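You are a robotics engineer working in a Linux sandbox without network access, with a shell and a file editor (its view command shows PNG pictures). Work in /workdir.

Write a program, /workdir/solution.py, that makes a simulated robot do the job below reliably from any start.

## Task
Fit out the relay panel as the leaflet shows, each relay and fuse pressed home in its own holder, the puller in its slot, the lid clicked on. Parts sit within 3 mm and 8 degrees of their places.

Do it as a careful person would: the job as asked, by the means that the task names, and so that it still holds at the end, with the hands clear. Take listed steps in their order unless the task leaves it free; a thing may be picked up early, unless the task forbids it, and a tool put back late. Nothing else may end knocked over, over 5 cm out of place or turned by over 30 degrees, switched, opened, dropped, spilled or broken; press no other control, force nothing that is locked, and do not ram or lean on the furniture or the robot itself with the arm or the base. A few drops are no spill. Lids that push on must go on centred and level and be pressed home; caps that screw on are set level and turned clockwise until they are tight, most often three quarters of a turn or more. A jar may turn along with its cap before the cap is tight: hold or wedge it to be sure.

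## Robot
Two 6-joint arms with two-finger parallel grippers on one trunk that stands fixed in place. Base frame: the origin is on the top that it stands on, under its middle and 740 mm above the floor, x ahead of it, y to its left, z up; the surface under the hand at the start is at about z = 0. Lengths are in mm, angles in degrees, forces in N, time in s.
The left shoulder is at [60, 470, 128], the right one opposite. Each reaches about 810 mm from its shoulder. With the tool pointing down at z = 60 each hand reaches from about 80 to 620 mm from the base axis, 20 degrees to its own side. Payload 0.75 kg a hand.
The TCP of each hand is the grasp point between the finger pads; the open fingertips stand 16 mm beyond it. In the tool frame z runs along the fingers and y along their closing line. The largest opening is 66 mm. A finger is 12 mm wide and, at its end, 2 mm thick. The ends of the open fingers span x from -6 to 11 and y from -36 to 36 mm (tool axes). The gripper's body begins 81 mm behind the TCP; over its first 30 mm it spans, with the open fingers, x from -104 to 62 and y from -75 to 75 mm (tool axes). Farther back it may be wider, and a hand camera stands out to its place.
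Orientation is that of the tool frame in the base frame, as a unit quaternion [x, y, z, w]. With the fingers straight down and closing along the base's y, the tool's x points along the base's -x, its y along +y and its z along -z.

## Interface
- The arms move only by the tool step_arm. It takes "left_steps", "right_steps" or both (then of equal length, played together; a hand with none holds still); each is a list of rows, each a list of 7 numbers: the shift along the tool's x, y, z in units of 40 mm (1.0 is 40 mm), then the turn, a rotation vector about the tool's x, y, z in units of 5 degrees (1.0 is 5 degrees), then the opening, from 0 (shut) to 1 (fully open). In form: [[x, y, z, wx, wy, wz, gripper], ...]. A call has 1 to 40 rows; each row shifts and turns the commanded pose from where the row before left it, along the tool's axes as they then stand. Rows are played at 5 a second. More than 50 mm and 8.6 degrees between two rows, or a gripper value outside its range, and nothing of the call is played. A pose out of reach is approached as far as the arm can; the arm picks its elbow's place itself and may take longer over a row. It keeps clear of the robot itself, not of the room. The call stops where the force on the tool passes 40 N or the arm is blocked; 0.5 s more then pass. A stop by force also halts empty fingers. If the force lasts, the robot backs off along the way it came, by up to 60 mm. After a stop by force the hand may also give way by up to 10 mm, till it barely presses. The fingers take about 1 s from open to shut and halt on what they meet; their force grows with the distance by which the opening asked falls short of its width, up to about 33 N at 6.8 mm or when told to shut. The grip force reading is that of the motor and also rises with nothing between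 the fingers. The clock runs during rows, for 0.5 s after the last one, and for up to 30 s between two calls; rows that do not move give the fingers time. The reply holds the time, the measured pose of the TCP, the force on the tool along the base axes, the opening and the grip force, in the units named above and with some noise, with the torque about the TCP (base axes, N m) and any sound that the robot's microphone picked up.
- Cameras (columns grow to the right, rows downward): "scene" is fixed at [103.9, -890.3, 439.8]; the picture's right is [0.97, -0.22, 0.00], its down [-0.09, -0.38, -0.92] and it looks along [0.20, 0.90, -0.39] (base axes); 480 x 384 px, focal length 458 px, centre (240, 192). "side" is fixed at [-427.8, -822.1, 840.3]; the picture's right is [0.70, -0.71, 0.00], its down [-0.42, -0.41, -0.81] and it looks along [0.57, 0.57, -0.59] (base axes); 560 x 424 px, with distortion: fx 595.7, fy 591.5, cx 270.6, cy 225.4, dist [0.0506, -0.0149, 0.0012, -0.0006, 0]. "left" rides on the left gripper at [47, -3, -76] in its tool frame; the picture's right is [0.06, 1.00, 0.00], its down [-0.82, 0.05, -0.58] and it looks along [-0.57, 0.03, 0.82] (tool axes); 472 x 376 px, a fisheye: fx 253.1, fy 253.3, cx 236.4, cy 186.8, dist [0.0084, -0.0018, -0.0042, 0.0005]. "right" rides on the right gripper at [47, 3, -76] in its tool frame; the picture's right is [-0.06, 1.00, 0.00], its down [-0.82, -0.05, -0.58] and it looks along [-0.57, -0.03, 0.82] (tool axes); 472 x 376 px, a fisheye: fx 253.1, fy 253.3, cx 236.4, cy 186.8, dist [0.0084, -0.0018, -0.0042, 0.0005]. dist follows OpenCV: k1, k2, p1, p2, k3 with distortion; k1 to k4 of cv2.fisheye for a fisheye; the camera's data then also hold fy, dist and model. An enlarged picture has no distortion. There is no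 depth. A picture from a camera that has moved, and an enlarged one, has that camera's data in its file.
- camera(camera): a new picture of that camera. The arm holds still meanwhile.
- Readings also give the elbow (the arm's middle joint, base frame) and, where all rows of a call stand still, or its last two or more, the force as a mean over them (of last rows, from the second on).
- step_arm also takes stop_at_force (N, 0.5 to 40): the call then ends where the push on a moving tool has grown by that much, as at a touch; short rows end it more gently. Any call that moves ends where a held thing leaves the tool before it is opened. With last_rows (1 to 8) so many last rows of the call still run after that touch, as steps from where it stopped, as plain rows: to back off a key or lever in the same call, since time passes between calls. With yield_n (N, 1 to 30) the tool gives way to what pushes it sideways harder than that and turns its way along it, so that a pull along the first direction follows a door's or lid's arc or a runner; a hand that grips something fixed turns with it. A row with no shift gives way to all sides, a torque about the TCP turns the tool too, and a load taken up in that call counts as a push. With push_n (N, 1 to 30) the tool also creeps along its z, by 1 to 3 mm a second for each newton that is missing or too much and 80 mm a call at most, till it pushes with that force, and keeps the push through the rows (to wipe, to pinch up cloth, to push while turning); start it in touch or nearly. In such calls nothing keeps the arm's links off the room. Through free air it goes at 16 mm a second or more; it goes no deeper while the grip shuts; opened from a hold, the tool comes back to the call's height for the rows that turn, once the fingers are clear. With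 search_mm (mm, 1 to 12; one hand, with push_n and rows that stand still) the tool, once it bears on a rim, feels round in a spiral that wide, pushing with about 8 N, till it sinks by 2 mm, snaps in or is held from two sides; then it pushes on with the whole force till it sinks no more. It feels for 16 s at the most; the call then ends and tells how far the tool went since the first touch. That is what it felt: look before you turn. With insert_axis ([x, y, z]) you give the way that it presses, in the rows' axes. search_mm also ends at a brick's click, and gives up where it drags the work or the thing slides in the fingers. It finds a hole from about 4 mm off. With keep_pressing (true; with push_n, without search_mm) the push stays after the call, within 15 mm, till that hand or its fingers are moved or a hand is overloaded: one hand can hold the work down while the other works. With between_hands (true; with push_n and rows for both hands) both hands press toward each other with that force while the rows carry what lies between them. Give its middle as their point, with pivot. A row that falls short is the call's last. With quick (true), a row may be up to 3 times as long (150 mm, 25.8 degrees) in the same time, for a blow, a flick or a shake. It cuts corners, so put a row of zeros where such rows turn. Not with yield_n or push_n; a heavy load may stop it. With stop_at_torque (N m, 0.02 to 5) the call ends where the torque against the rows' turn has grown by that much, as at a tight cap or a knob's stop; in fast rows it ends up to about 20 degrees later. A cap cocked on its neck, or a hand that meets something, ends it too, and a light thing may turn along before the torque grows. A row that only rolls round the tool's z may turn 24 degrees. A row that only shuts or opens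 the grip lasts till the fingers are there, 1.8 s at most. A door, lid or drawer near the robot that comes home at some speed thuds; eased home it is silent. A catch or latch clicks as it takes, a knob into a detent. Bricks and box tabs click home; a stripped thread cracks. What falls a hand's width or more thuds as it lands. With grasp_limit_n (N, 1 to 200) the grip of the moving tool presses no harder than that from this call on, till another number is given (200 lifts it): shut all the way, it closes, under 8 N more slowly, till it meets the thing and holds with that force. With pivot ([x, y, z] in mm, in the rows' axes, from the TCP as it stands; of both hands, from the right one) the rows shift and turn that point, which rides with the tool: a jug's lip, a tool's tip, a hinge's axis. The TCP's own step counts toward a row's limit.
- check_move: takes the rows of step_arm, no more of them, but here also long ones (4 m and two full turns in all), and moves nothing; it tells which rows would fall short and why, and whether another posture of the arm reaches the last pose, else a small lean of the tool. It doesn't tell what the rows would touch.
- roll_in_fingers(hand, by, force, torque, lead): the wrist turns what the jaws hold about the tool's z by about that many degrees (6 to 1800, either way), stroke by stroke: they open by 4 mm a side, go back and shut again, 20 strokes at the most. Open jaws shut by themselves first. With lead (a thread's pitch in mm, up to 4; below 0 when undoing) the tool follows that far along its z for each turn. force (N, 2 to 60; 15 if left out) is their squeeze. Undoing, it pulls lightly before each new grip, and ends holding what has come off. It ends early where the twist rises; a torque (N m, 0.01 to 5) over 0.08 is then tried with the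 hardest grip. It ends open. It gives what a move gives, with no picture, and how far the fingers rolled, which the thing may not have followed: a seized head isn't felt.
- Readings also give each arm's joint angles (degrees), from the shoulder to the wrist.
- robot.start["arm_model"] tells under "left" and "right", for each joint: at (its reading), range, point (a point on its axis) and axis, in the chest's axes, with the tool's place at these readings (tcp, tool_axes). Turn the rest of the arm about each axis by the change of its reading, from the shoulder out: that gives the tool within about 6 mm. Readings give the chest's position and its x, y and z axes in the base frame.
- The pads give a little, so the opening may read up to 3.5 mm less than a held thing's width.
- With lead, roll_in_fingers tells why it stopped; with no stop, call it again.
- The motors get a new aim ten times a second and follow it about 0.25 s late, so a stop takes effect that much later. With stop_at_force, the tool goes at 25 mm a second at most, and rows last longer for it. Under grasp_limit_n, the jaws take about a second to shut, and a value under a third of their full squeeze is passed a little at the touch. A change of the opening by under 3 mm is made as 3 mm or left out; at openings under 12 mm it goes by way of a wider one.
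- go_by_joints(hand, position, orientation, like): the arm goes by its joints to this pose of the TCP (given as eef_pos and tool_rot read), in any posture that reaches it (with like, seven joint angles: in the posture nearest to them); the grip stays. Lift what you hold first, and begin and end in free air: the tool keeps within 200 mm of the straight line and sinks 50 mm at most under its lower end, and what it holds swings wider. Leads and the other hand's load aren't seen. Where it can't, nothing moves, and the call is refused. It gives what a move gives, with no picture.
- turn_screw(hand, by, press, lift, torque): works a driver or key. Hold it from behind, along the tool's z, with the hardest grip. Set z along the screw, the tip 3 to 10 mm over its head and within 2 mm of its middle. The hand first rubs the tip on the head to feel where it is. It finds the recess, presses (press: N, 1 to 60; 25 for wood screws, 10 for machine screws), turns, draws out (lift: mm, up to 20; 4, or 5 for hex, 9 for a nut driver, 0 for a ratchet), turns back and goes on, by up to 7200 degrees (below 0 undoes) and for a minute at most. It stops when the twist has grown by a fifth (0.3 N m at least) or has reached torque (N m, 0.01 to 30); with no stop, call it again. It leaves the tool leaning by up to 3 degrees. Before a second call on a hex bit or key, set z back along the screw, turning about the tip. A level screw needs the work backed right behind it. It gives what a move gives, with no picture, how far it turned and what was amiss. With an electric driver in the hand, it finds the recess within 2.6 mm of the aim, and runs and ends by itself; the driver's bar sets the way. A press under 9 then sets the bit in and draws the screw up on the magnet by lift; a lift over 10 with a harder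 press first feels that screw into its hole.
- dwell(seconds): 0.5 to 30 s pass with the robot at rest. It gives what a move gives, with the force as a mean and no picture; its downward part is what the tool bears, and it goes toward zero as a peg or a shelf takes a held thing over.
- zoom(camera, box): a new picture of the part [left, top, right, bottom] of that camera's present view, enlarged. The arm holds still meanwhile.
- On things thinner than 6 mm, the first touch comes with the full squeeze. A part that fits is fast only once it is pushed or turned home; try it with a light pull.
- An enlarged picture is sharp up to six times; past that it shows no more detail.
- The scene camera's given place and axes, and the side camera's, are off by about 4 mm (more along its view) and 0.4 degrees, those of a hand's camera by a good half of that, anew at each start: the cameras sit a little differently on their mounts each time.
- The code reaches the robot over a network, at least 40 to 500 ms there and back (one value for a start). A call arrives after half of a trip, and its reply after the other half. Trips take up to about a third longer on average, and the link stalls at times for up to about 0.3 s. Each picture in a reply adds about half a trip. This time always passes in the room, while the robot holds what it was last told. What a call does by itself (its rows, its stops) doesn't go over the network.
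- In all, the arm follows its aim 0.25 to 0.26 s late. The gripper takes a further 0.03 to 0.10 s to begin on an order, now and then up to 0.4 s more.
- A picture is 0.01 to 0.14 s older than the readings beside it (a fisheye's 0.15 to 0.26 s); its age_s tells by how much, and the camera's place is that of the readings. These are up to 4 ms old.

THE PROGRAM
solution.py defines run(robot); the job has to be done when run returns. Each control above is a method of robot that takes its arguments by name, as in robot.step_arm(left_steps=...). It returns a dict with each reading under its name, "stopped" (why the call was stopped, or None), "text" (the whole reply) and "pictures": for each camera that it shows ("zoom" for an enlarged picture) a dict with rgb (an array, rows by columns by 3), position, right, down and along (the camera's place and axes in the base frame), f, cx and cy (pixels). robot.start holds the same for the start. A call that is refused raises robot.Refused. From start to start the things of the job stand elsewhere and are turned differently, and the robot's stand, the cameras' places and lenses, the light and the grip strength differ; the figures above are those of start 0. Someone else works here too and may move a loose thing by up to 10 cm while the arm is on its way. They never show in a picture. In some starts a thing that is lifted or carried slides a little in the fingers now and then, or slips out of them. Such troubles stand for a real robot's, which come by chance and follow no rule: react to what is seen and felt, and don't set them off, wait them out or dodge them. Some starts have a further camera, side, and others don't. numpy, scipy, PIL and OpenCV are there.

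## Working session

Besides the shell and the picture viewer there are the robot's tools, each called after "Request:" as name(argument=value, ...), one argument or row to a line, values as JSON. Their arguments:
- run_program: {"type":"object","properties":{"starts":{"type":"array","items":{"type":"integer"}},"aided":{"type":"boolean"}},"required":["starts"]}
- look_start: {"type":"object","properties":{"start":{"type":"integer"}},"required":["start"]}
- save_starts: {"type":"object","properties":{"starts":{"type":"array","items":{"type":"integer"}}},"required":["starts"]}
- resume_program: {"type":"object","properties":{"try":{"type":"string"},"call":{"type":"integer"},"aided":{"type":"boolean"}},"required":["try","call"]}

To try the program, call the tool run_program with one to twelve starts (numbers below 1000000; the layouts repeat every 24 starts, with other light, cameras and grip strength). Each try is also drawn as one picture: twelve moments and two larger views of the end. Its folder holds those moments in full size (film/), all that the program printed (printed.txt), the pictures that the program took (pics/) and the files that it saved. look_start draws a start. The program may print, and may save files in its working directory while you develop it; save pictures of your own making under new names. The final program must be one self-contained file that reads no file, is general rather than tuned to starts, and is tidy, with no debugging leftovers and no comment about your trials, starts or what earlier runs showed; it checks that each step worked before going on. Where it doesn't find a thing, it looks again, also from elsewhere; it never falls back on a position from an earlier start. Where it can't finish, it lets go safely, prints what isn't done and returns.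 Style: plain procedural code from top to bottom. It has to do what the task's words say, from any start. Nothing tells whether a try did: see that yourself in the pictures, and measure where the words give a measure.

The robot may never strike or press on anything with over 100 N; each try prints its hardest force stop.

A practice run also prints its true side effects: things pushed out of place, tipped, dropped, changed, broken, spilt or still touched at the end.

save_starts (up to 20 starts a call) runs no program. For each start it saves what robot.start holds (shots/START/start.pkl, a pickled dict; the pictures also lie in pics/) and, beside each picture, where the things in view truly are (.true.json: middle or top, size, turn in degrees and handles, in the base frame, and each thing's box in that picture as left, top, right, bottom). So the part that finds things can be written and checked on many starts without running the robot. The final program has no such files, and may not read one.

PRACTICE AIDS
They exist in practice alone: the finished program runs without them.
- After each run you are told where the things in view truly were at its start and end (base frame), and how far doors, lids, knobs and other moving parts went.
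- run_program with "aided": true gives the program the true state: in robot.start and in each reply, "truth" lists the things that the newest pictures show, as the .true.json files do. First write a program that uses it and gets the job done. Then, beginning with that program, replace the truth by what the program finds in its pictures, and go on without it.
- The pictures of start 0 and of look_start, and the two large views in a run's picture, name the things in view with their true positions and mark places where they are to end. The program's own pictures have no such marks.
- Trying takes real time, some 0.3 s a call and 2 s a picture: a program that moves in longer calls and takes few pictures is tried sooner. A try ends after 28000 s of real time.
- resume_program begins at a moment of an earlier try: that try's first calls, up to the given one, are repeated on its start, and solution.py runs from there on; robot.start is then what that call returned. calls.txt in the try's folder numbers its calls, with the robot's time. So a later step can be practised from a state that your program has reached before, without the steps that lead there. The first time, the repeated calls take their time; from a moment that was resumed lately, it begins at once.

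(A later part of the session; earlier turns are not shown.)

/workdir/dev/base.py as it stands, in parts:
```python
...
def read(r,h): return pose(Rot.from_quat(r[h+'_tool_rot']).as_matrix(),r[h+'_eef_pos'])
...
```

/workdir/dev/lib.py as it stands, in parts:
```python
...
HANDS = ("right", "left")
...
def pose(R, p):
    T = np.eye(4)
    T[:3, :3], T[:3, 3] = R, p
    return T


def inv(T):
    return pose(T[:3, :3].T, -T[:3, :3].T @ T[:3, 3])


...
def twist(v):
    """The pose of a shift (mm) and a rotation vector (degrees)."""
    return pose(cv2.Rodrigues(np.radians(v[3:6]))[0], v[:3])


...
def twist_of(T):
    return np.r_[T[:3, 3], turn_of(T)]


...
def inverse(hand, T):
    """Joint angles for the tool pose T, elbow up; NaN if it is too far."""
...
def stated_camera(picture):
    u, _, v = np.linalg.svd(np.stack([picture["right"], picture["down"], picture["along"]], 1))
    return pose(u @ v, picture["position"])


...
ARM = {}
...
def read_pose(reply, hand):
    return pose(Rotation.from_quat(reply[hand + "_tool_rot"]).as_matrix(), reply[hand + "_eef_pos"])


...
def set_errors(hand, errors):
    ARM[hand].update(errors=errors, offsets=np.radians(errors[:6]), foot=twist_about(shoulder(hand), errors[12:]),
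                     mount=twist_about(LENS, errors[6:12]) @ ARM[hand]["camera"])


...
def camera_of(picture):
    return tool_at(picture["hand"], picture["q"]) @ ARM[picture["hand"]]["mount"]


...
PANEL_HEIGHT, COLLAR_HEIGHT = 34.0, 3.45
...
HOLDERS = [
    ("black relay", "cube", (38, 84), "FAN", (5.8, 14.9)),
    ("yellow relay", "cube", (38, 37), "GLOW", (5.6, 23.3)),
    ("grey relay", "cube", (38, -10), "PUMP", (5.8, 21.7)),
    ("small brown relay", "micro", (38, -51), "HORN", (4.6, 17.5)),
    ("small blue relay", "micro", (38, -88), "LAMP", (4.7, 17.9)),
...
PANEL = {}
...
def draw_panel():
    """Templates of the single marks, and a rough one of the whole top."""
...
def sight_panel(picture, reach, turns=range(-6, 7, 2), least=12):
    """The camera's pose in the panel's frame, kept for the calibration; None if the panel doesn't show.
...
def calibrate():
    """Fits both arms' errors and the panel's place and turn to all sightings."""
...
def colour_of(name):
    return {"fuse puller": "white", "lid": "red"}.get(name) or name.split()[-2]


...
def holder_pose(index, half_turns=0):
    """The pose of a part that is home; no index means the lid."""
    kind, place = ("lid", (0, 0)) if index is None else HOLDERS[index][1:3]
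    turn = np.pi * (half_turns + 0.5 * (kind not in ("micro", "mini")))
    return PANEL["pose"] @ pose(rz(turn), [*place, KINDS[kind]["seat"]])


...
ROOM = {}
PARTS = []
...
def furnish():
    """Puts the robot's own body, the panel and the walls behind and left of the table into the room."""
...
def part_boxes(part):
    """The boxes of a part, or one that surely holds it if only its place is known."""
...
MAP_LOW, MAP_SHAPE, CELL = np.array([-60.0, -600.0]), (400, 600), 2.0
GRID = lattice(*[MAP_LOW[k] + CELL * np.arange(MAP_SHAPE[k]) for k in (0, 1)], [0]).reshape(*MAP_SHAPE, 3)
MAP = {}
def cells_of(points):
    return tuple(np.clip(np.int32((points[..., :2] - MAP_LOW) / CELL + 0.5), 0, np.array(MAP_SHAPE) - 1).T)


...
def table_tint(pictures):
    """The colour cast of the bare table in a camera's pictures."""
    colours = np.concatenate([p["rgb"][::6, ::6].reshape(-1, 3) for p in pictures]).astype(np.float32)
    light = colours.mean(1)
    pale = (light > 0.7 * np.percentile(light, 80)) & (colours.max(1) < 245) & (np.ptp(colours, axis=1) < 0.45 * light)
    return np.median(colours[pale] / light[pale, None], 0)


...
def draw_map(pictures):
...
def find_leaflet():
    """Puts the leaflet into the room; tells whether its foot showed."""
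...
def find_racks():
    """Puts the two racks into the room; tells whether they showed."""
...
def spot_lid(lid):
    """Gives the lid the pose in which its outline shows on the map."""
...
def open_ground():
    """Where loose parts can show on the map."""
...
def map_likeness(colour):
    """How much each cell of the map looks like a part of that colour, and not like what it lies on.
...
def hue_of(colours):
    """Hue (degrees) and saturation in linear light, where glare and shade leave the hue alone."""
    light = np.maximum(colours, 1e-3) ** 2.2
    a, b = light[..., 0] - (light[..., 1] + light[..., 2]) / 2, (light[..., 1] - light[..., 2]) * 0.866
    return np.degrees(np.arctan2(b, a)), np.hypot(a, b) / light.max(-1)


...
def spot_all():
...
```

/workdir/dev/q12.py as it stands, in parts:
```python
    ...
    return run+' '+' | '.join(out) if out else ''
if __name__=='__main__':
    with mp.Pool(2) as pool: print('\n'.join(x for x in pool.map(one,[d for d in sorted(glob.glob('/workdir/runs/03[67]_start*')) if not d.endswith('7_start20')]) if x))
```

```bash
cd /workdir; awk '{print substr($0,1,110)}' runs/041_start105/calls.txt | grep "zoom\|camera" | sed -n 150,192p | cut -c1-120 | tr '\n' ';'; ls runs/041_start105/pics | grep png | sed -n 170,260p | tr '\n' ' '; cat runs/041_start105/pics/1260_zoom.json 2>/dev/null; cat dev/q22.py
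```

```text
1175 1636.2 s camera;1177 1638.8 s camera;1179 1642.8 s camera;1181 1645.5 s camera;1183 1648.2 s camera;1185 1652.8 s camera;1188 1667.6 s zoom;1190 1670.1 s zoom;1192 1674.3 s zoom;1194 1680.9 s zoom;1196 1683.3 s zoom;1198 1687.3 s zoom;1201 1696.8 s zoom;1203 1699.5 s zoom;1205 1704.0 s zoom;1207 1706.3 s zoom;1209 1709.5 s zoom;1211 1711.9 s zoom;1213 1715.3 s zoom;1215 1719.1 s zoom;1218 1726.9 s camera;1220 1729.0 s camera;1222 1731.1 s camera;1224 1733.6 s camera;1226 1737.0 s camera;1228 1739.7 s camera;1230 1743.0 s camera;1232 1747.6 s camera;1235 1756.8 s camera;1237 1758.9 s camera;1239 1761.0 s camera;1241 1763.5 s camera;1243 1767.5 s camera;1245 1770.2 s camera;1247 1773.0 s camera;1249 1777.5 s camera;1252 1792.7 s zoom;1254 1795.0 s zoom;1256 1800.5 s zoom;1258 1805.4 s zoom;1260 1808.1 s zoom;1262 1811.8 s zoom;1265 1822.8 s zoom;1433_left.png 1435_left.png 1437_left.png 1440_left.png 1442_left.png 1444_left.png 1447_zoom.png 1449_zoom.png 1451_zoom.png 1454_zoom.png 1456_zoom.png 1458_zoom.png 1460_zoom.png 1462_zoom.png 1464_zoom.png 1467_right.png 1469_right.png 1471_right.png 1473_right.png 1475_right.png 1477_right.png 1479_right.png 1481_right.png 1485_left.png 1487_left.png 1489_left.png 1491_left.png 1493_left.png 1495_left.png 1497_left.png 1499_left.png 1502_zoom.png 1504_zoom.png 1506_zoom.png 1508_zoom.png 1510_zoom.png 1512_zoom.png 1514_zoom.png 1516_zoom.png 1518_zoom.png 1521_zoom.png 1523_zoom.png 1525_zoom.png 1545_zoom.png 1547_zoom.png 1549_zoom.png 1567_zoom.png 1568_zoom.png 1597_zoom.png 1599_zoom.png 1608_zoom.png 1628_zoom.png 1630_zoom.png 1633_zoom.png 1649_zoom.png 1650_zoom.png 1682_zoom.png 1684_zoom.png 1689_zoom.png 170_zoom.png 1714_zoom.png 1716_zoom.png 1718_zoom.png 172_zoom.png 1738_zoom.png 1739_zoom.png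 174_zoom.png 1762_zoom.png 1763_zoom.png 1765_zoom.png 1766_zoom.png 1794_zoom.png 1796_zoom.png 1798_zoom.png 1816_zoom.png 1818_zoom.png 1820_zoom.png 1844_zoom.png 1845_zoom.png 1859_zoom.png 1860_zoom.png 1877_zoom.png 1879_zoom.png 1881_zoom.png 1899_zoom.png 1901_zoom.png 1903_zoom.png 1924_zoom.png 1925_zoom.png 193_zoom.png 194_zoom.png from m1 import *
# plan view of the panel through the lid, from the pictures taken while the lid hovers; and the last film frame
run=sys.argv[1]; tiles=[]
for d in sorted(glob.glob(f'/workdir/runs/{run}_start*')):
    r=d.split('/')[-1]
    fs=sorted(glob.glob(d+'/film/*.png')); im=cv2.imread(fs[-1])[:,70:570]; tiles.append(cv2.putText(cv2.resize(im,(400,320),interpolation=cv2.INTER_AREA),r[4:],(4,16),0,.55,(0,0,255),2))
cv2.imwrite('/tmp/b.png',np.vstack([np.hstack(tiles[i:i+4]) for i in range(0,12,4)]))
```

```bash
cd /workdir; python3 - <<'E'
import glob,cv2,numpy as np,os,json
fs=sorted(glob.glob('runs/041_start105/pics/*_zoom.png'),key=lambda f:int(os.path.basename(f).split('_')[0]))
fs=[f for f in fs if 1150<int(os.path.basename(f).split('_')[0])<1530]
print(len(fs))
tiles=[cv2.putText(cv2.resize(cv2.imread(f),(140,140),interpolation=cv2.INTER_AREA),os.path.basename(f)[:4],(2,12),0,.45,(0,0,255),1) for f in fs]
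while len(tiles)%11: tiles.append(np.zeros_like(tiles[0]))
cv2.imwrite('/tmp/a.png',np.vstack([np.hstack(tiles[i:i+11]) for i in range(0,len(tiles),11)]))
print(open(fs[0].replace('.png','.json')).read())
E
```

```text
74
{"position": [261.6, 140.4, 158.5], "right": [-0.9983, -0.0357, 0.0459], "down": [-0.0385, 0.9974, -0.0617], "along": [-0.0435, -0.0633, -0.997], "f": 327.1, "cx": 225.3, "cy": 341.9, "age_s": 0.156}
```

View /tmp/a.png

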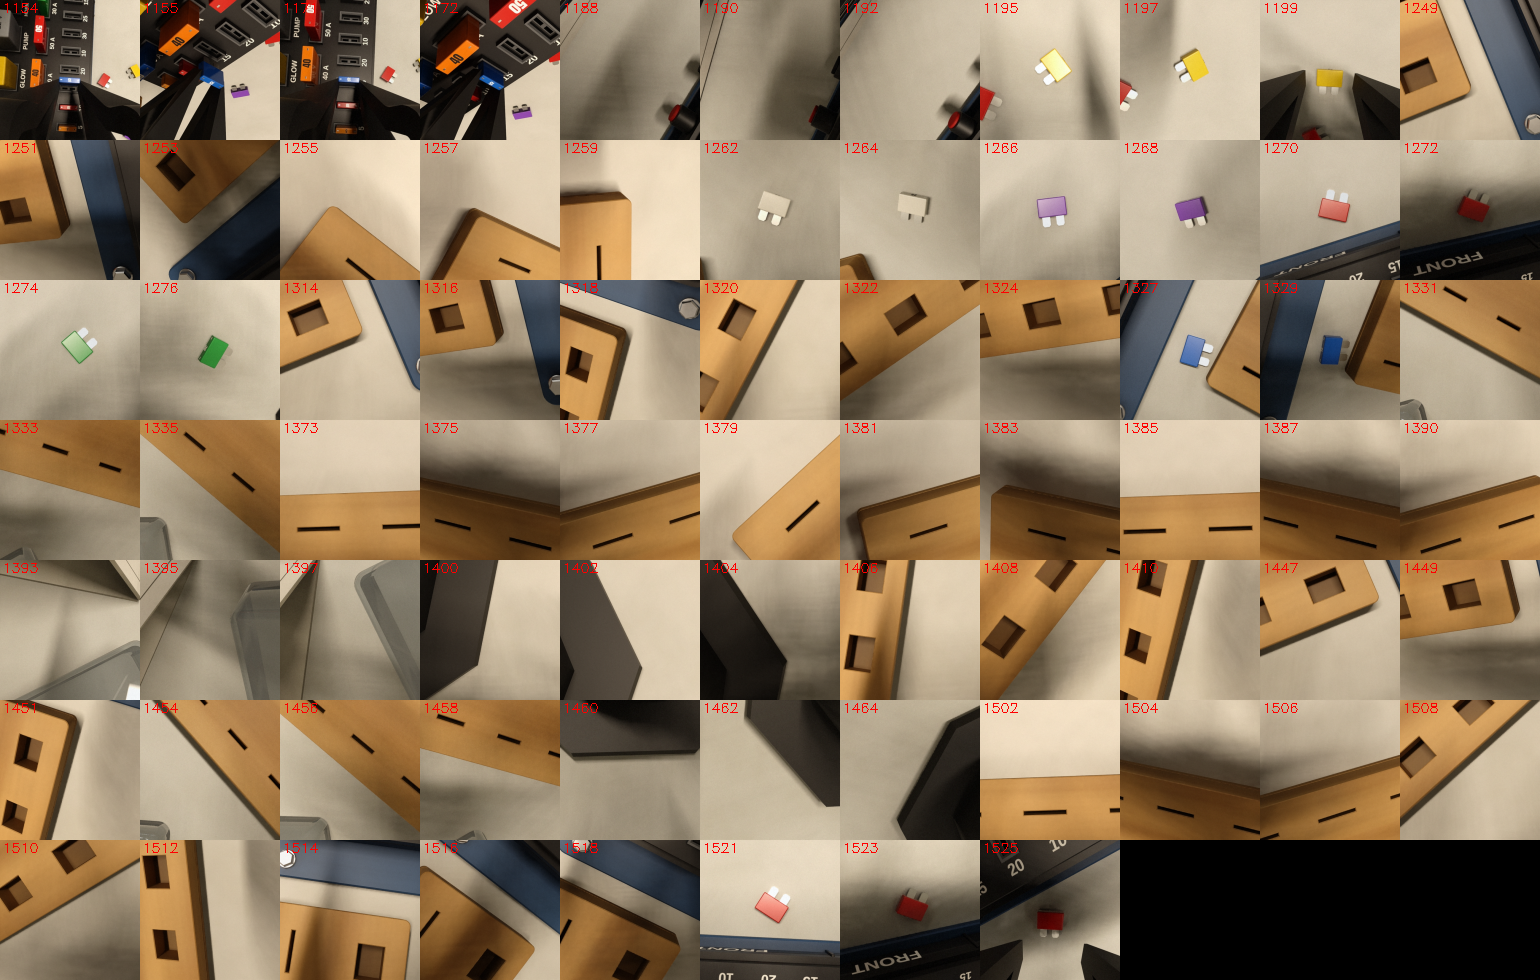

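```bash
cd /workdir/dev; cat > s1.py <<'E'
import sys,glob,os,json,pickle
from lib import *
import lib
from PIL import Image
np.set_printoptions(precision=1, suppress=True, linewidth=200)
def load(f):
    p=json.load(open(f.replace('.png','.json'))); p['rgb']=np.array(Image.open(f).convert('RGB')); return p
def num(f): return int(os.path.basename(f).split('_')[0])
def wide(run):
    out=[]
    for f in sorted(glob.glob(f'/workdir/runs/{run}/pics/*_left.png')+glob.glob(f'/workdir/runs/{run}/pics/*_right.png'),key=num):
        if num(f)==0: continue
        hand='left' if 'left' in os.path.basename(f) else 'right'
        p=load(f); p.update(hand=hand,q=inverse(hand,stated_camera(p)@inv(ARM[hand]['camera'])),opening=66.0,n=num(f)); out.append(p)
    return out
def setup(run,start):
    st=pickle.load(open(f'/workdir/shots/{start}/start.pkl','rb'))
    for hand in HANDS:
        T=read_pose(st,hand); lens=st['pictures'][hand]
        ARM[hand]=dict(bias=np.zeros(6),grip=1.0,lens=lens,camera=inv(T)@stated_camera(lens),q=inverse(hand,T),width=66); set_errors(hand,np.zeros(18))
    draw_panel(); PARTS[:]=[dict(name=name,kind=kind,colour=colour_of(name),place=None,pose=None) for name,kind,*_ in HOLDERS+[("lid","lid")]]
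    pics=wide(run); groups=[[pics[0]]]
    for a,b in zip(pics,pics[1:]):
        if b['n']-a['n']>6: groups.append([])
        groups[-1].append(b)
    PANEL["pose"] = pose(np.eye(3), [295, 0, PANEL_HEIGHT]); furnish(); ROOM.update(racks=[],seated=[])
    for hand in HANDS:
        own=[p for p in groups[0] if p['hand']==hand]
        for k,p in enumerate(own):
            first=not PANEL['sights']
            seen = sight_panel(p,150,range(-18,19,3),21) if first else sight_panel(p,40) if k<len(own)-6 else sight_panel(p,20,least=15)
            if seen is not None:
                if first:
                    x,y,_,_,_,turn=twist_of(camera_of(p)@inv(seen)); PANEL['pose']=twist([x,y,PANEL_HEIGHT,0,0,turn])
                calibrate()
        furnish(); ARM[hand]['tint']=table_tint(own)
    draw_map(groups[0]); print(find_leaflet(),find_racks()); spot_all()
    return groups
def show(a): return np.uint8(np.clip(a[::-1,::-1]*180,0,255))
if __name__=='__main__':
    groups=setup('041_start105',105)
    print([(g[0]['n'],len(g)) for g in groups], twist_of(PANEL['pose']), twist_of(PARTS[-1]['pose']))
    tiles=[]
    for g in groups[1:4]:
        draw_map(g); find_racks(); spot_lid(PARTS[-1]); print(twist_of(PARTS[-1]['pose']))
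        al=map_likeness('yellow'); fr=open_ground(); i,j=cells_of(np.array([429,380,0.]))
        print((al[i-5:i+6,j-5:j+6]*10).round().astype(int)); print(fr[i-5:i+6,j-5:j+6].astype(int))
        sl=np.s_[170:340,400:580]
        tiles.append(np.hstack([show(x[sl]) for x in (MAP['colours'],np.dstack([MAP['edges']]*3),np.dstack([al]*3),np.dstack([fr*1.0]*3))]))
    cv2.imwrite('/tmp/a.png',cv2.resize(np.vstack(tiles)[...,::-1],None,fx=2,fy=2,interpolation=cv2.INTER_NEAREST))
E
ls ../shots | tr '\n' ' '
```

```text
0 1 10 11 12 13 14 15 16 17 18 19 2 3 4 5 6 7 8 9 
```

Request:
save_starts(
  starts=[105],
)

```text
shots/105: start.pkl, pics/000_scene.true.json, pics/000_right.true.json, pics/000_left.true.json, pics/000_side.true.json
```

```bash
cd /workdir/dev; time python3 s1.py
```

```text
True True
[(6, 30), (1214, 16), (1279, 16), (1339, 16), (1412, 16), (1467, 16), (2021, 16), (2074, 16)] [294.6  68.9  34.    0.    0.   -0.5] [508.  372.   36.    0.    0.   37.5]
[508.  372.   36.    0.    0.   37.5]
[[0 0 1 0 0 0 0 0 0 0 0]
 [0 0 0 0 0 0 0 0 0 0 0]
 [0 0 0 0 0 0 0 0 1 0 0]
 [0 0 0 0 0 0 0 0 0 0 0]
 [0 0 0 0 0 0 0 0 0 1 0]
 [0 0 0 0 0 0 0 0 0 3 0]
 [0 0 0 0 0 0 0 0 0 0 0]
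 [0 0 0 0 2 0 0 0 0 0 0]
 [0 0 0 0 0 0 0 0 0 0 0]
 [0 0 0 0 0 0 0 0 0 0 0]
 [0 0 0 0 0 0 0 0 0 0 0]]
[[1 1 1 1 1 1 1 1 1 1 1]
 [1 1 1 1 1 1 1 1 1 1 1]
 [1 1 1 1 1 1 1 1 1 1 1]
 [1 1 1 1 1 1 1 1 1 1 1]
 [1 1 1 1 1 1 1 1 1 1 1]
 [1 1 1 1 1 1 1 1 1 1 1]
 [1 1 1 1 1 1 1 1 1 1 1]
 [1 1 1 1 1 1 1 1 1 1 1]
 [1 1 1 1 1 1 1 1 1 1 1]
 [1 1 1 1 1 1 1 1 1 1 1]
 [1 1 1 1 1 1 1 1 1 1 1]]
[508.  372.   36.    0.    0.   37.5]
[[0 0 0 0 0 0 0 0 0 0 0]
 [0 0 0 0 0 0 0 0 0 0 0]
 [0 0 0 0 0 0 0 0 0 0 0]
 [0 0 0 0 0 0 0 0 0 0 0]
 [0 0 0 0 0 0 0 0 0 0 0]
 [0 0 0 0 0 0 0 0 0 4 0]
 [0 0 0 0 0 0 0 0 0 0 0]
 [0 0 0 0 0 0 0 0 0 0 0]
 [1 0 0 0 0 0 0 0 0 0 0]
 [0 0 0 0 0 0 0 0 0 0 0]
 [0 0 0 0 0 0 0 0 0 0 0]]
[[1 1 1 1 1 1 1 1 1 1 1]
 [1 1 1 1 1 1 1 1 1 1 1]
 [1 1 1 1 1 1 1 1 1 1 1]
 [1 1 1 1 1 1 1 1 1 1 1]
 [1 1 1 1 1 1 1 1 1 1 1]
 [1 1 1 1 1 1 1 1 1 1 1]
 [1 1 1 1 1 1 1 1 1 1 1]
 [1 1 1 1 1 1 1 1 1 1 1]
 [1 1 1 1 1 1 1 1 1 1 1]
 [1 1 1 1 1 1 1 1 1 1 1]
 [1 1 1 1 1 1 1 1 1 1 1]]
[508.  372.   36.    0.    0.   37.5]
[[0 0 0 0 0 0 0 0 0 0 0]
 [0 0 0 0 0 0 0 0 0 0 0]
 [0 0 0 0 0 0 0 0 0 0 0]
 [0 0 0 0 0 0 0 0 0 0 0]
 [0 0 0 0 0 0 0 0 0 0 0]
 [0 0 0 0 0 0 0 0 0 1 0]
 [0 0 0 0 0 0 0 0 0 0 0]
 [0 0 0 0 5 0 0 0 0 0 0]
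 [6 0 0 0 0 0 0 0 0 0 0]
 [4 0 0 0 0 0 0 0 0 0 0]
 [0 0 0 0 0 0 0 0 0 0 0]]
[[1 1 1 1 1 1 1 1 1 1 1]
 [1 1 1 1 1 1 1 1 1 1 1]
 [1 1 1 1 1 1 1 1 1 1 1]
 [1 1 1 1 1 1 1 1 1 1 1]
 [1 1 1 1 1 1 1 1 1 1 1]
 [1 1 1 1 1 1 1 1 1 1 1]
 [1 1 1 1 1 1 1 1 1 1 1]
 [1 1 1 1 1 1 1 1 1 1 1]
 [1 1 1 1 1 1 1 1 1 1 1]
 [1 1 1 1 1 1 1 1 1 1 1]
 [1 1 1 1 1 1 1 1 1 1 1]]
real	0m36.075s
user	0m35.343s
sys	0m0.944s
```

View /tmp/a.png

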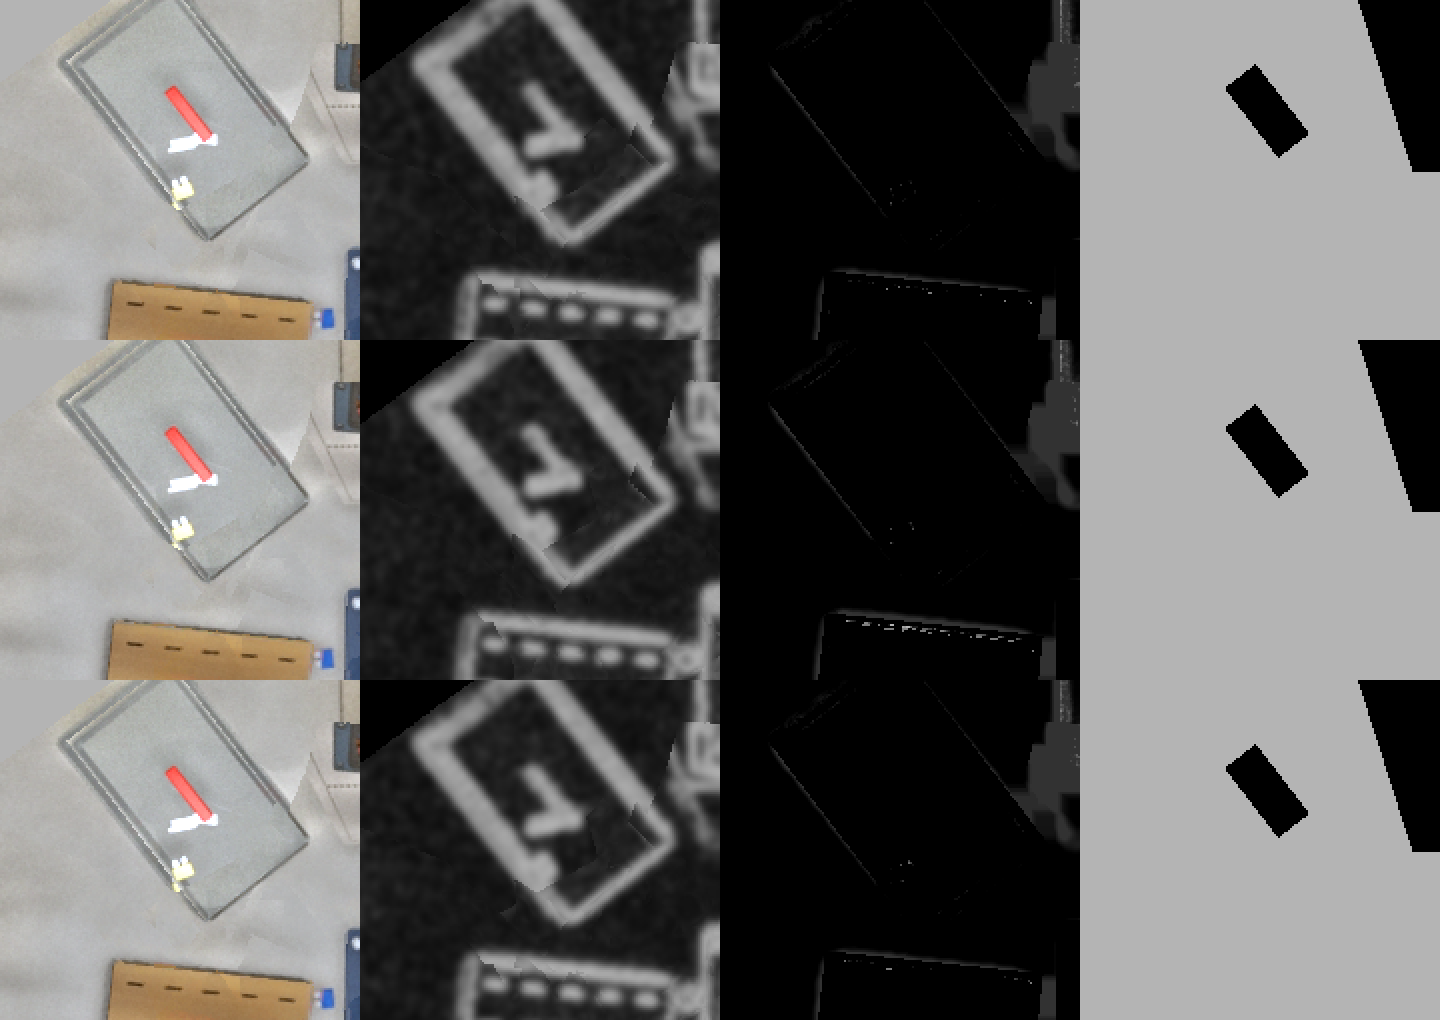

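```bash
cd /workdir/dev; python3 q22.py 041; grep -n "" ../runs/041_start105/calls.txt | sed -n 1118,1165p | cut -c1-150 | tr '\n' ';'
```

```text
1118:1118 1546.9 s step_arm;1119:1119 1547.7 s step_arm;1120:1120 1548.5 s step_arm;1121:1121 1549.3 s step_arm;1122:1122 1550.0 s step_arm;1123:1123 1550.8 s step_arm;1124:1124 1551.6 s step_arm;1125:1125 1552.3 s step_arm;1126:1126 1553.1 s step_arm;1127:1127 1554.7 s step_arm;1128:1128 1558.2 s step_arm;1129:1129 1558.3 s zoom;1130:1130 1560.5 s step_arm;1131:1131 1560.6 s zoom;1132:1132 1564.5 s step_arm;1133:1133 1564.6 s zoom;1134:1134 1572.5 s step_arm;1135:1135 1572.6 s zoom;1136:1136 1574.9 s step_arm;1137:1137 1575.0 s zoom;1138:1138 1580.6 s step_arm;1139:1139 1580.7 s zoom;1140:1140 1581.9 s step_arm;1141:1141 1582.7 s step_arm;1142:1142 1583.5 s step_arm;1143:1143 1584.3 s step_arm;1144:1144 1585.0 s step_arm;1145:1145 1585.8 s step_arm;1146:1146 1586.6 s step_arm;1147:1147 1587.5 s step_arm;1148:1148 1588.7 s step_arm;1149:1149 1590.2 s step_arm;1150:1150 1595.0 s step_arm;1151:1151 1595.9 s go_by_joints;1152:1152 1598.1 s step_arm;1153:1153 1602.1 s step_arm;1154:1154 1602.2 s camera;1155:1155 1604.2 s step_arm;1156:1156 1604.3 s camera;1157:1157 1606.3 s step_arm;1158:1158 1606.4 s camera;1159:1159 1608.9 s step_arm;1160:1160 1608.9 s camera;1161:1161 1612.2 s step_arm;1162:1162 1612.3 s camera;1163:1163 1614.9 s step_arm;1164:1164 1615.0 s camera;1165:1165 1618.3 s step_arm;
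```

View /tmp/b.png

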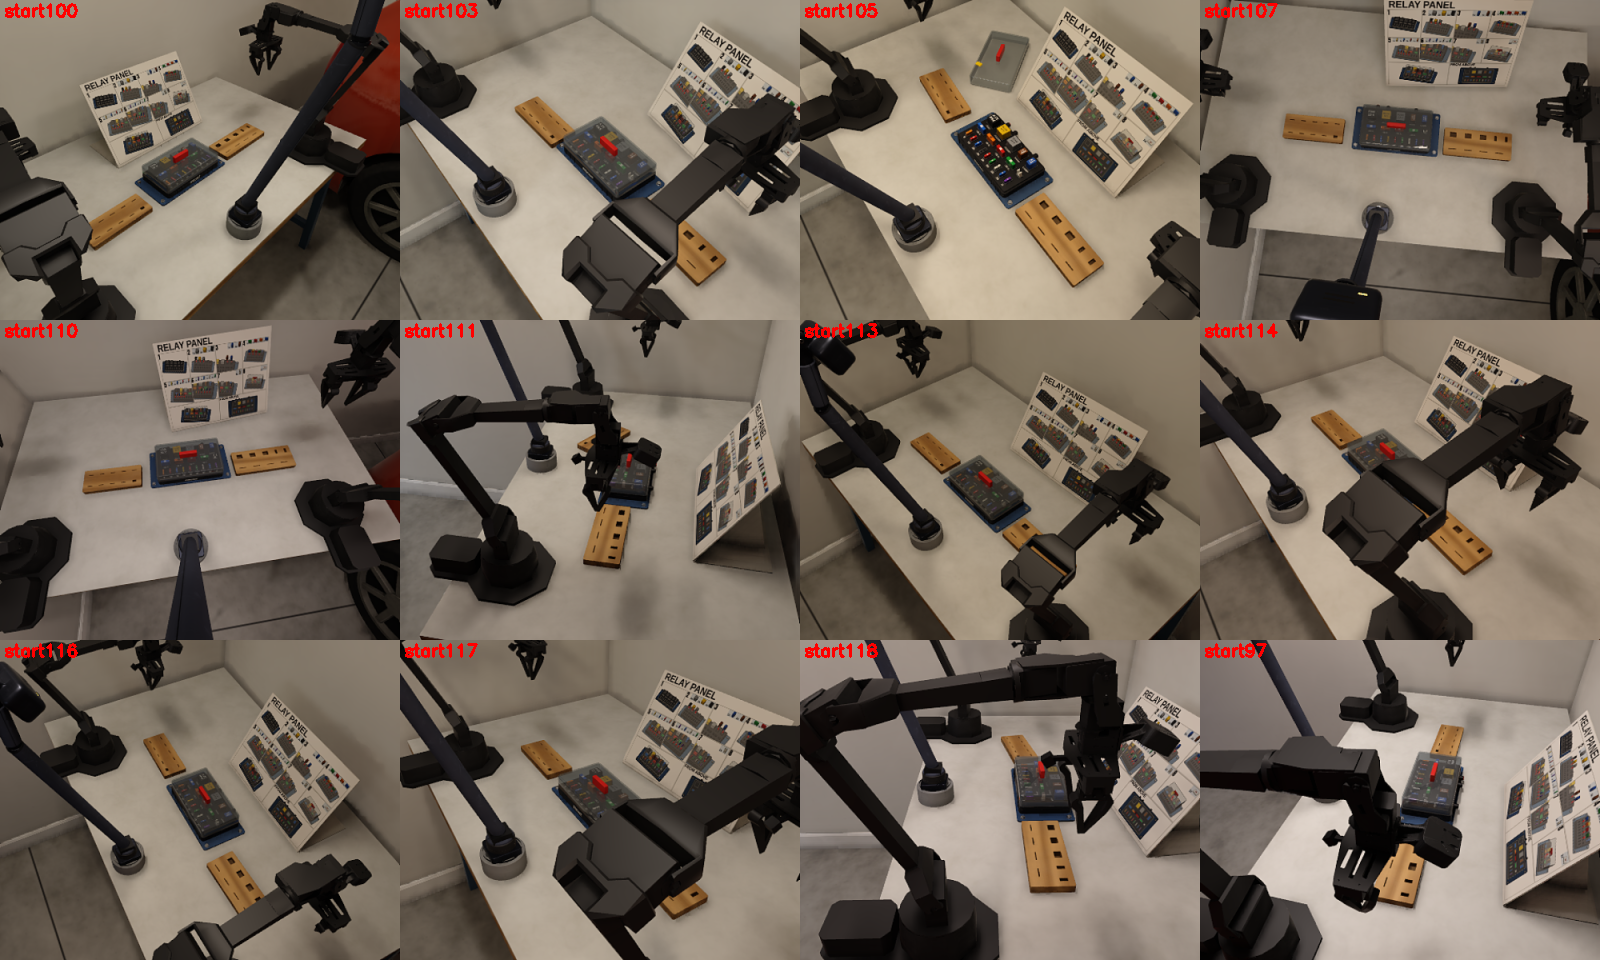

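```bash
cd /workdir/dev; python3 - <<'E'
import glob,cv2,numpy as np,os
fs=sorted(glob.glob('../runs/041_start105/pics/12[34]?_left.png'))
print(fs)
t=[cv2.imread(f) for f in fs][:8]
cv2.imwrite('/tmp/a.png',np.vstack([np.hstack(t[:4]),np.hstack(t[4:8])]))
E
```

```text
['../runs/041_start105/pics/1231_left.png', '../runs/041_start105/pics/1233_left.png', '../runs/041_start105/pics/1235_left.png', '../runs/041_start105/pics/1237_left.png', '../runs/041_start105/pics/1239_left.png', '../runs/041_start105/pics/1241_left.png', '../runs/041_start105/pics/1243_left.png', '../runs/041_start105/pics/1245_left.png']
```

View /tmp/a.png

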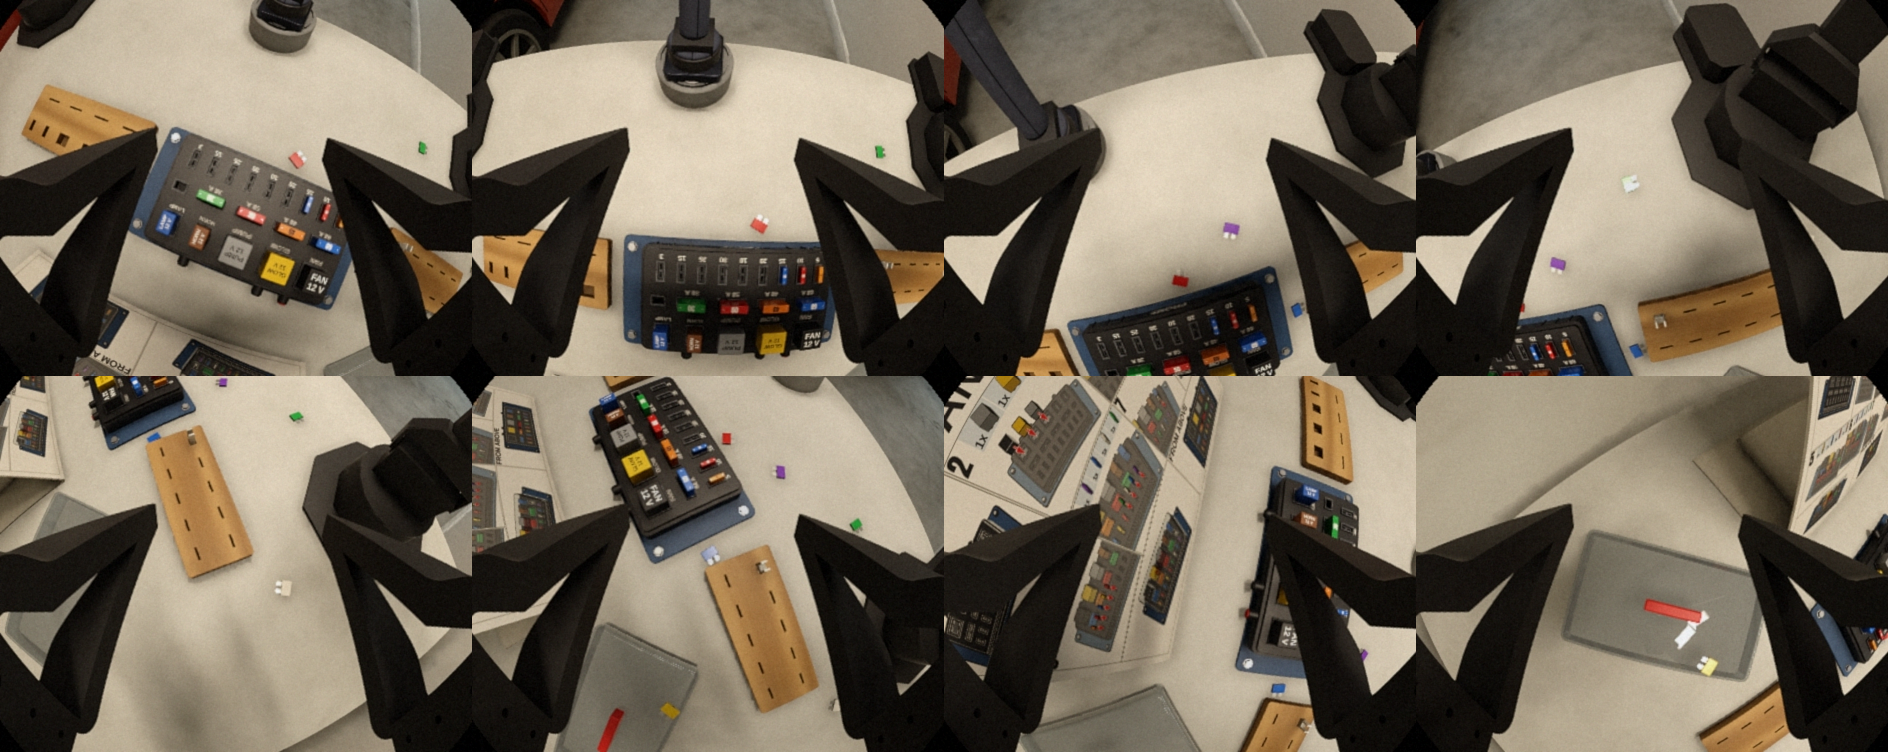

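```bash
cd /workdir/dev; cp -r src src_ctx12a; cat > s2.py <<'E'
from s1 import *
groups=setup('041_start105',105)
st=dict(ARM=ARM,PANEL=PANEL,ROOM=ROOM,PARTS=PARTS,MAP=MAP,groups=groups)
pickle.dump(st,open('/tmp/s105.pkl','wb'))
E
python3 s2.py; cat > s3.py <<'E'
from s1 import *
st=pickle.load(open('/tmp/s105.pkl','rb')); groups=st.pop('groups')
for k,v in st.items():
    if k=='PARTS': PARTS[:]=v
    else: globals()[k].update(v)
for index in range(12):
    ROOM['seated']+=part_boxes(dict(kind=HOLDERS[index][1],pose=holder_pose(index)))[:1]
def tops(colour,radius=6.5,n=6):
    r=np.hypot(*np.mgrid[-16:17,-16:17])*CELL; disc,ring=r<=radius,np.abs(r-1.5*radius-10)<3
    s=cv2.filter2D(np.float32(map_likeness(colour)*open_ground()),-1,np.float32(disc/disc.sum()-ring/ring.sum())); out=[]
    for _ in range(n):
        i,j=np.unravel_index(cv2.GaussianBlur(s,(0,0),1.5).argmax(),MAP_SHAPE); out.append((tuple(GRID[i,j,:2].astype(int).tolist()),round(float(s[i,j]),2)))
        s[np.linalg.norm((GRID-GRID[i,j])[...,:2],axis=2)<20]=0
    return out
if __name__=='__main__':
  for g in groups[1:3]+groups[-1:]:
    draw_map(g); find_racks(); spot_lid(PARTS[-1]); print(tops('yellow',n=9))
    i,j=cells_of(np.array([429,380,0.])); c=MAP['colours'][i-1:i+2,j-1:j+2].reshape(-1,3); print(c[4]*100,hue_of(c))
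  cv2.imwrite('/tmp/a.png',cv2.resize(np.vstack([show(MAP['colours']),show(np.dstack([map_likeness('yellow')*2]*3))])[...,::-1],None,fx=1.5,fy=1.5))
E
python3 s3.py
```

```text
True True
[((224, -186), 0.41), ((222, -302), 0.38), ((304, -86), 0.37), ((222, -276), 0.33), ((222, -158), 0.29), ((222, -242), 0.32), ((222, -210), 0.32), ((86, 290), 0.26), ((240, 508), 0.26)]
[174.7 179.3 144.5] (array([72.7, 72.5, 69.4, 72.3, 68. , 68.9, 68.5, 68.3, 85.2], dtype=float32), array([0.4, 0.4, 0.4, 0.4, 0.4, 0.4, 0.4, 0.3, 0.2], dtype=float32))
[((324, -106), 0.48), ((322, -136), 0.45), ((324, -196), 0.33), ((240, 508), 0.26), ((300, -86), 0.27), ((86, 292), 0.26), ((198, 92), 0.25), ((158, 172), 0.25), ((292, 230), 0.23)]
[172.5 178.4 141.6] (array([69.7, 71.9, 67.8, 72.9, 69.7, 66.6, 65.7, 61.9, 94.1], dtype=float32), array([0.4, 0.4, 0.4, 0.4, 0.4, 0.4, 0.4, 0.3, 0.1], dtype=float32))
[((324, -108), 0.3), ((308, -88), 0.27), ((322, -144), 0.25), ((314, 128), 0.2), ((550, -242), 0.2), ((324, -186), 0.18), ((498, 252), 0.16), ((76, -362), 0.18), ((146, 548), 0.17)]
[171.1 178.5 144. ] (array([74.9, 75.4, 71.9, 75.1, 73.1, 69.9, 67.4, 63.9, 96. ], dtype=float32), array([0.4, 0.4, 0.4, 0.3, 0.3, 0.3, 0.3, 0.3, 0.1], dtype=float32))
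```

View /tmp/a.png

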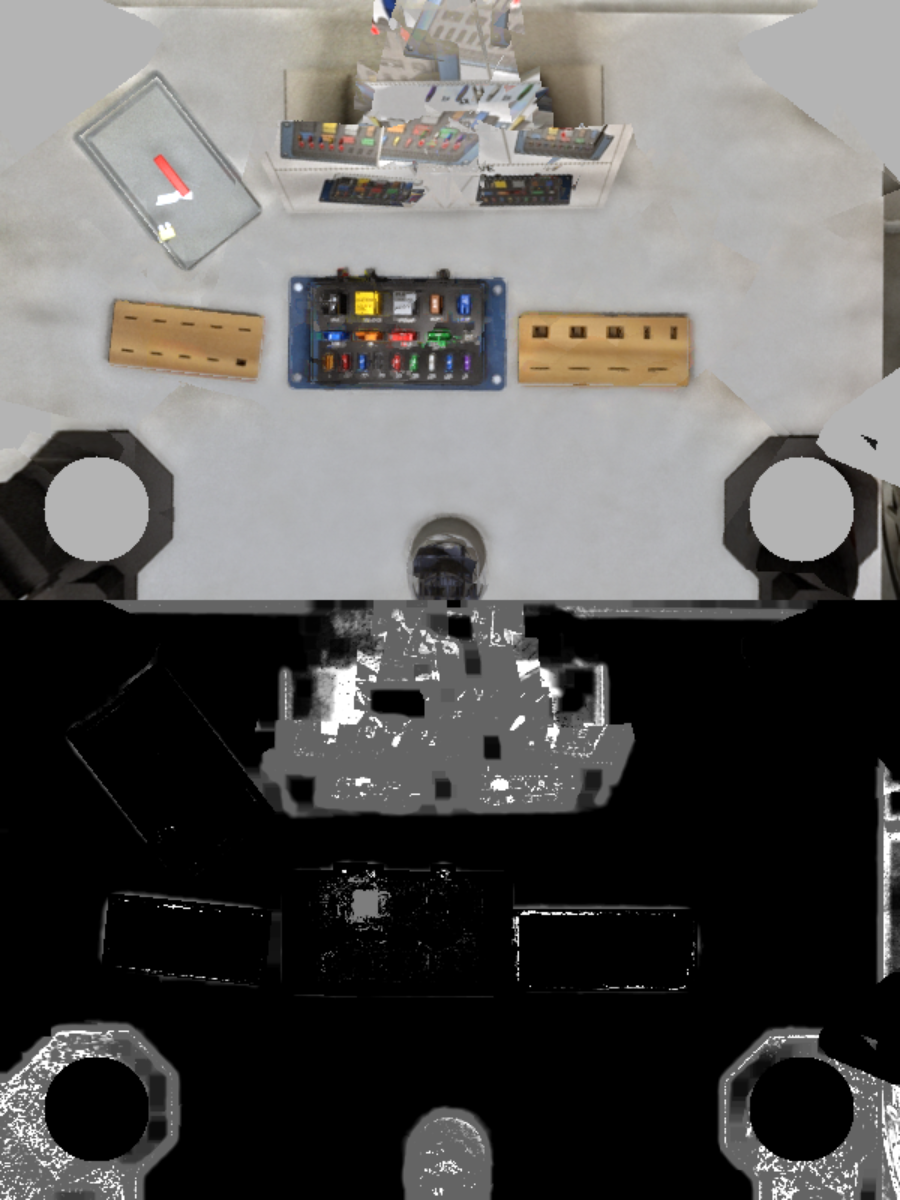

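```bash
cd /workdir/dev; grep -n "# dev" src/50_survey.py src/60_look.py src/70_insert.py src/65_plan.py | cut -c1-220; cat ed.py; grep -l "slipped" ../runs/04*/printed.txt; grep -c "" ../runs/040_start*/trace.txt | head -3; grep -i -n "slip\|lost\|survey" ../runs/0{36,37,39,40}_start*/trace.txt | cut -c1-170 | head -60
```

```text
src/50_survey.py:224:                    part["score"] = scores[i, j]  # dev
src/60_look.py:52:    say("sights", len(PANEL["sights"]), calibrate().std(), PANEL["pose"][:3, 3])  # dev
src/60_look.py:71:    keep("map", map=np.uint8(np.clip(MAP["colours"] * 190, 0, 255)), st=state())  # dev
src/60_look.py:76:    say("SURVEY")  # dev
src/60_look.py:121:    say("upright", kind, max(merits), twist_of(inv(part["pose"]) @ poses[int(np.argmax(merits))]))  # dev
src/60_look.py:142:    say("see", kind, colour, merit, lead, middle_of(kind, T))  # dev
src/60_look.py:165:    keep("look", pics=pictures, found=found, part=dict(part))  # dev
src/70_insert.py:43:    say("there", merit, middle_of(kind, T) - part["place"])  # dev
src/70_insert.py:44:    keep("there", pic=view["picture"], T=T, kind=kind, merit=merit)  # dev
src/70_insert.py:65:    say("take", hand, arrived, miss(hand, T, PAD), opening)  # dev
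src/70_insert.py:68:        say("width", ARM[hand]["width"], grip_width(kind, part["in_hand"]))  # dev
src/70_insert.py:137:    say("LOST", part["name"])  # dev
src/70_insert.py:157:    say("move", hand, plan[0], plan[1][0], round(np.degrees(np.arccos(-T[2, 2]))), middle_of(kind, S))  # dev
src/70_insert.py:188:                say("drag", hand, shift, miss(hand, shifted(T, shift), point))  # dev
src/70_insert.py:251:    say("inspect", watched, max(merits), twist_of(inv(tool @ part["in_hand"]) @ poses[int(np.argmax(merits))]), apply(tool @ inv(tool_at(hand)), target) - target)  # dev
src/70_insert.py:253:    keep("inspect", pics=[v["picture"] for v in views], cams=[v["camera"] for v in views], tool=tool, T=tool @ part["in_hand"], kind=kind, col=part["colour"], opening=ARM[hand]["width"], merit=max(me
src/70_insert.py:271:        TRACE.append([force >= 4, *miss(hand, T, point), ARM[hand]["force"][2]])  # dev
src/70_insert.py:288:    n = LINK["robot"].n; TRACE.clear()  # dev
src/70_insert.py:291:    say("hover", LINK["robot"].n - n, miss(hand, T, tip) @ goal[:3, :3], turn_of(inv(T) @ tool_at(hand)))  # dev
src/70_insert.py:295:    say("work", *[np.r_[(t[1:4] @ goal[:3, :3])[:2], size["way"] - t[3], t[4]].round(1).tolist() for k, t in enumerate(TRACE) if t[0] or k + 1 == len(TRACE) or TRACE[k + 1][0]])  # dev
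src/70_insert.py:296:    keep("work", trace=TRACE, kind=part["kind"])  # dev
src/70_insert.py:305:    say("stands", off)  # dev
src/70_insert.py:360:        TRACE.clear()  # dev
src/70_insert.py:362:        say("press", hand, round(np.degrees(np.arccos(-T[2, 2]))), np.round([t[3] for t in TRACE if t[0]], 1), miss(hand, T, point), ARM[hand]["force"], LINK["heard"])  # dev
src/70_insert.py:369:TRACE = []  # dev
def sub(f,a,b):
    f='/workdir/dev/src/'+f; s=open(f).read(); assert s.count(a)==1,(f,a,s.count(a)); open(f,'w').write(s.replace(a,b))
def between(f,a,b,new):
    f='/workdir/dev/src/'+f; s=open(f).read(); i=s.index(a); j=s.index(b,i) if b else len(s); open(f,'w').write(s[:i]+new+s[j:])
../runs/041_start103/printed.txt
../runs/041_start105/printed.txt
../runs/041_start107/printed.txt
../runs/041_start113/printed.txt
../runs/040_start38/trace.txt:326
../runs/040_start40/trace.txt:308
../runs/040_start43/trace.txt:326
../runs/036_start15/trace.txt:8:79/196 SURVEY
../runs/036_start15/trace.txt:322:1676/2570 SURVEY
../runs/036_start15/trace.txt:329:1730/2680 SURVEY
../runs/036_start15/trace.txt:343:1806/2865 SURVEY
../runs/036_start15/trace.txt:350:1861/2987 SURVEY
../runs/036_start15/trace.txt:364:1934/3162 SURVEY
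../runs/036_start15/trace.txt:371:1987/3275 SURVEY
../runs/036_start17/trace.txt:46:303/516 SURVEY
../runs/036_start17/trace.txt:52:354/632 SURVEY
../runs/036_start25/trace.txt:115:693/1089 SURVEY
../runs/036_start30/trace.txt:137:790/1209 SURVEY
../runs/036_start32/trace.txt:76:425/655 SURVEY
../runs/036_start33/trace.txt:266:1454/2383 SURVEY
../runs/036_start33/trace.txt:315:1699/2796 LOST small green fuse
../runs/036_start33/trace.txt:316:1699/2796 SURVEY
../runs/036_start33/trace.txt:420:2227/3633 LOST lid
../runs/036_start33/trace.txt:421:2227/3633 SURVEY
../runs/036_start35/trace.txt:19:147/283 SURVEY
../runs/037_start18/trace.txt:75:453/782 SURVEY
../runs/037_start18/trace.txt:230:1288/2133 SURVEY
../runs/037_start18/trace.txt:240:1354/2283 SURVEY
../runs/037_start18/trace.txt:306:1699/2873 SURVEY
../runs/037_start18/trace.txt:313:1754/2995 SURVEY
../runs/037_start19/trace.txt:279:1584/2181 SURVEY
../runs/037_start19/trace.txt:289:1648/2315 SURVEY
../runs/037_start19/trace.txt:353:2019/2811 SURVEY
../runs/037_start19/trace.txt:360:2073/2923 SURVEY
../runs/037_start20/trace.txt:29:201/398 SURVEY
../runs/037_start20/trace.txt:143:858/1545 SURVEY
../runs/037_start20/trace.txt:525:3647/4910 SURVEY
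../runs/037_start20/trace.txt:544:3833/5176 SURVEY
../runs/037_start20/trace.txt:563:4013/5428 SURVEY
../runs/037_start20/trace.txt:590:4249/5768 SURVEY
../runs/037_start21/trace.txt:49:306/512 SURVEY
../runs/037_start21/trace.txt:268:1464/2126 LOST small blue fuse
../runs/037_start21/trace.txt:269:1464/2126 SURVEY
../runs/037_start22/trace.txt:300:1680/2141 LOST small purple fuse
../runs/037_start22/trace.txt:301:1680/2141 SURVEY
../runs/037_start23/trace.txt:225:1287/2091 LOST small yellow fuse
../runs/037_start23/trace.txt:226:1287/2091 SURVEY
../runs/037_start28/trace.txt:152:880/1329 LOST small red fuse
../runs/037_start28/trace.txt:153:880/1329 SURVEY
../runs/037_start28/trace.txt:226:1234/1899 SURVEY
../runs/037_start28/trace.txt:237:1300/2058 SURVEY
../runs/037_start34/trace.txt:85:499/845 LOST large blue fuse
../runs/037_start34/trace.txt:86:499/845 SURVEY
../runs/037_start34/trace.txt:213:1166/1890 LOST small yellow fuse
../runs/037_start34/trace.txt:214:1166/1890 SURVEY
../runs/037_start34/trace.txt:270:1453/2364 SURVEY
../runs/037_start34/trace.txt:278:1513/2503 SURVEY
../runs/037_start34/trace.txt:331:1780/2959 SURVEY
../runs/037_start34/trace.txt:338:1833/3088 SURVEY
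../runs/037_start41/trace.txt:194:1088/1708 SURVEY
../runs/039_start26/trace.txt:265:1414/2172 LOST small purple fuse
../runs/039_start26/trace.txt:266:1414/2172 SURVEY
../runs/039_start29/trace.txt:8:79/203 SURVEY
../runs/039_start31/trace.txt:148:894/1257 LOST small orange fuse
../runs/039_start31/trace.txt:149:894/1257 SURVEY
../runs/039_start31/trace.txt:279:1535/2134 LOST small blue fuse
../runs/039_start31/trace.txt:280:1535/2134 SURVEY
```

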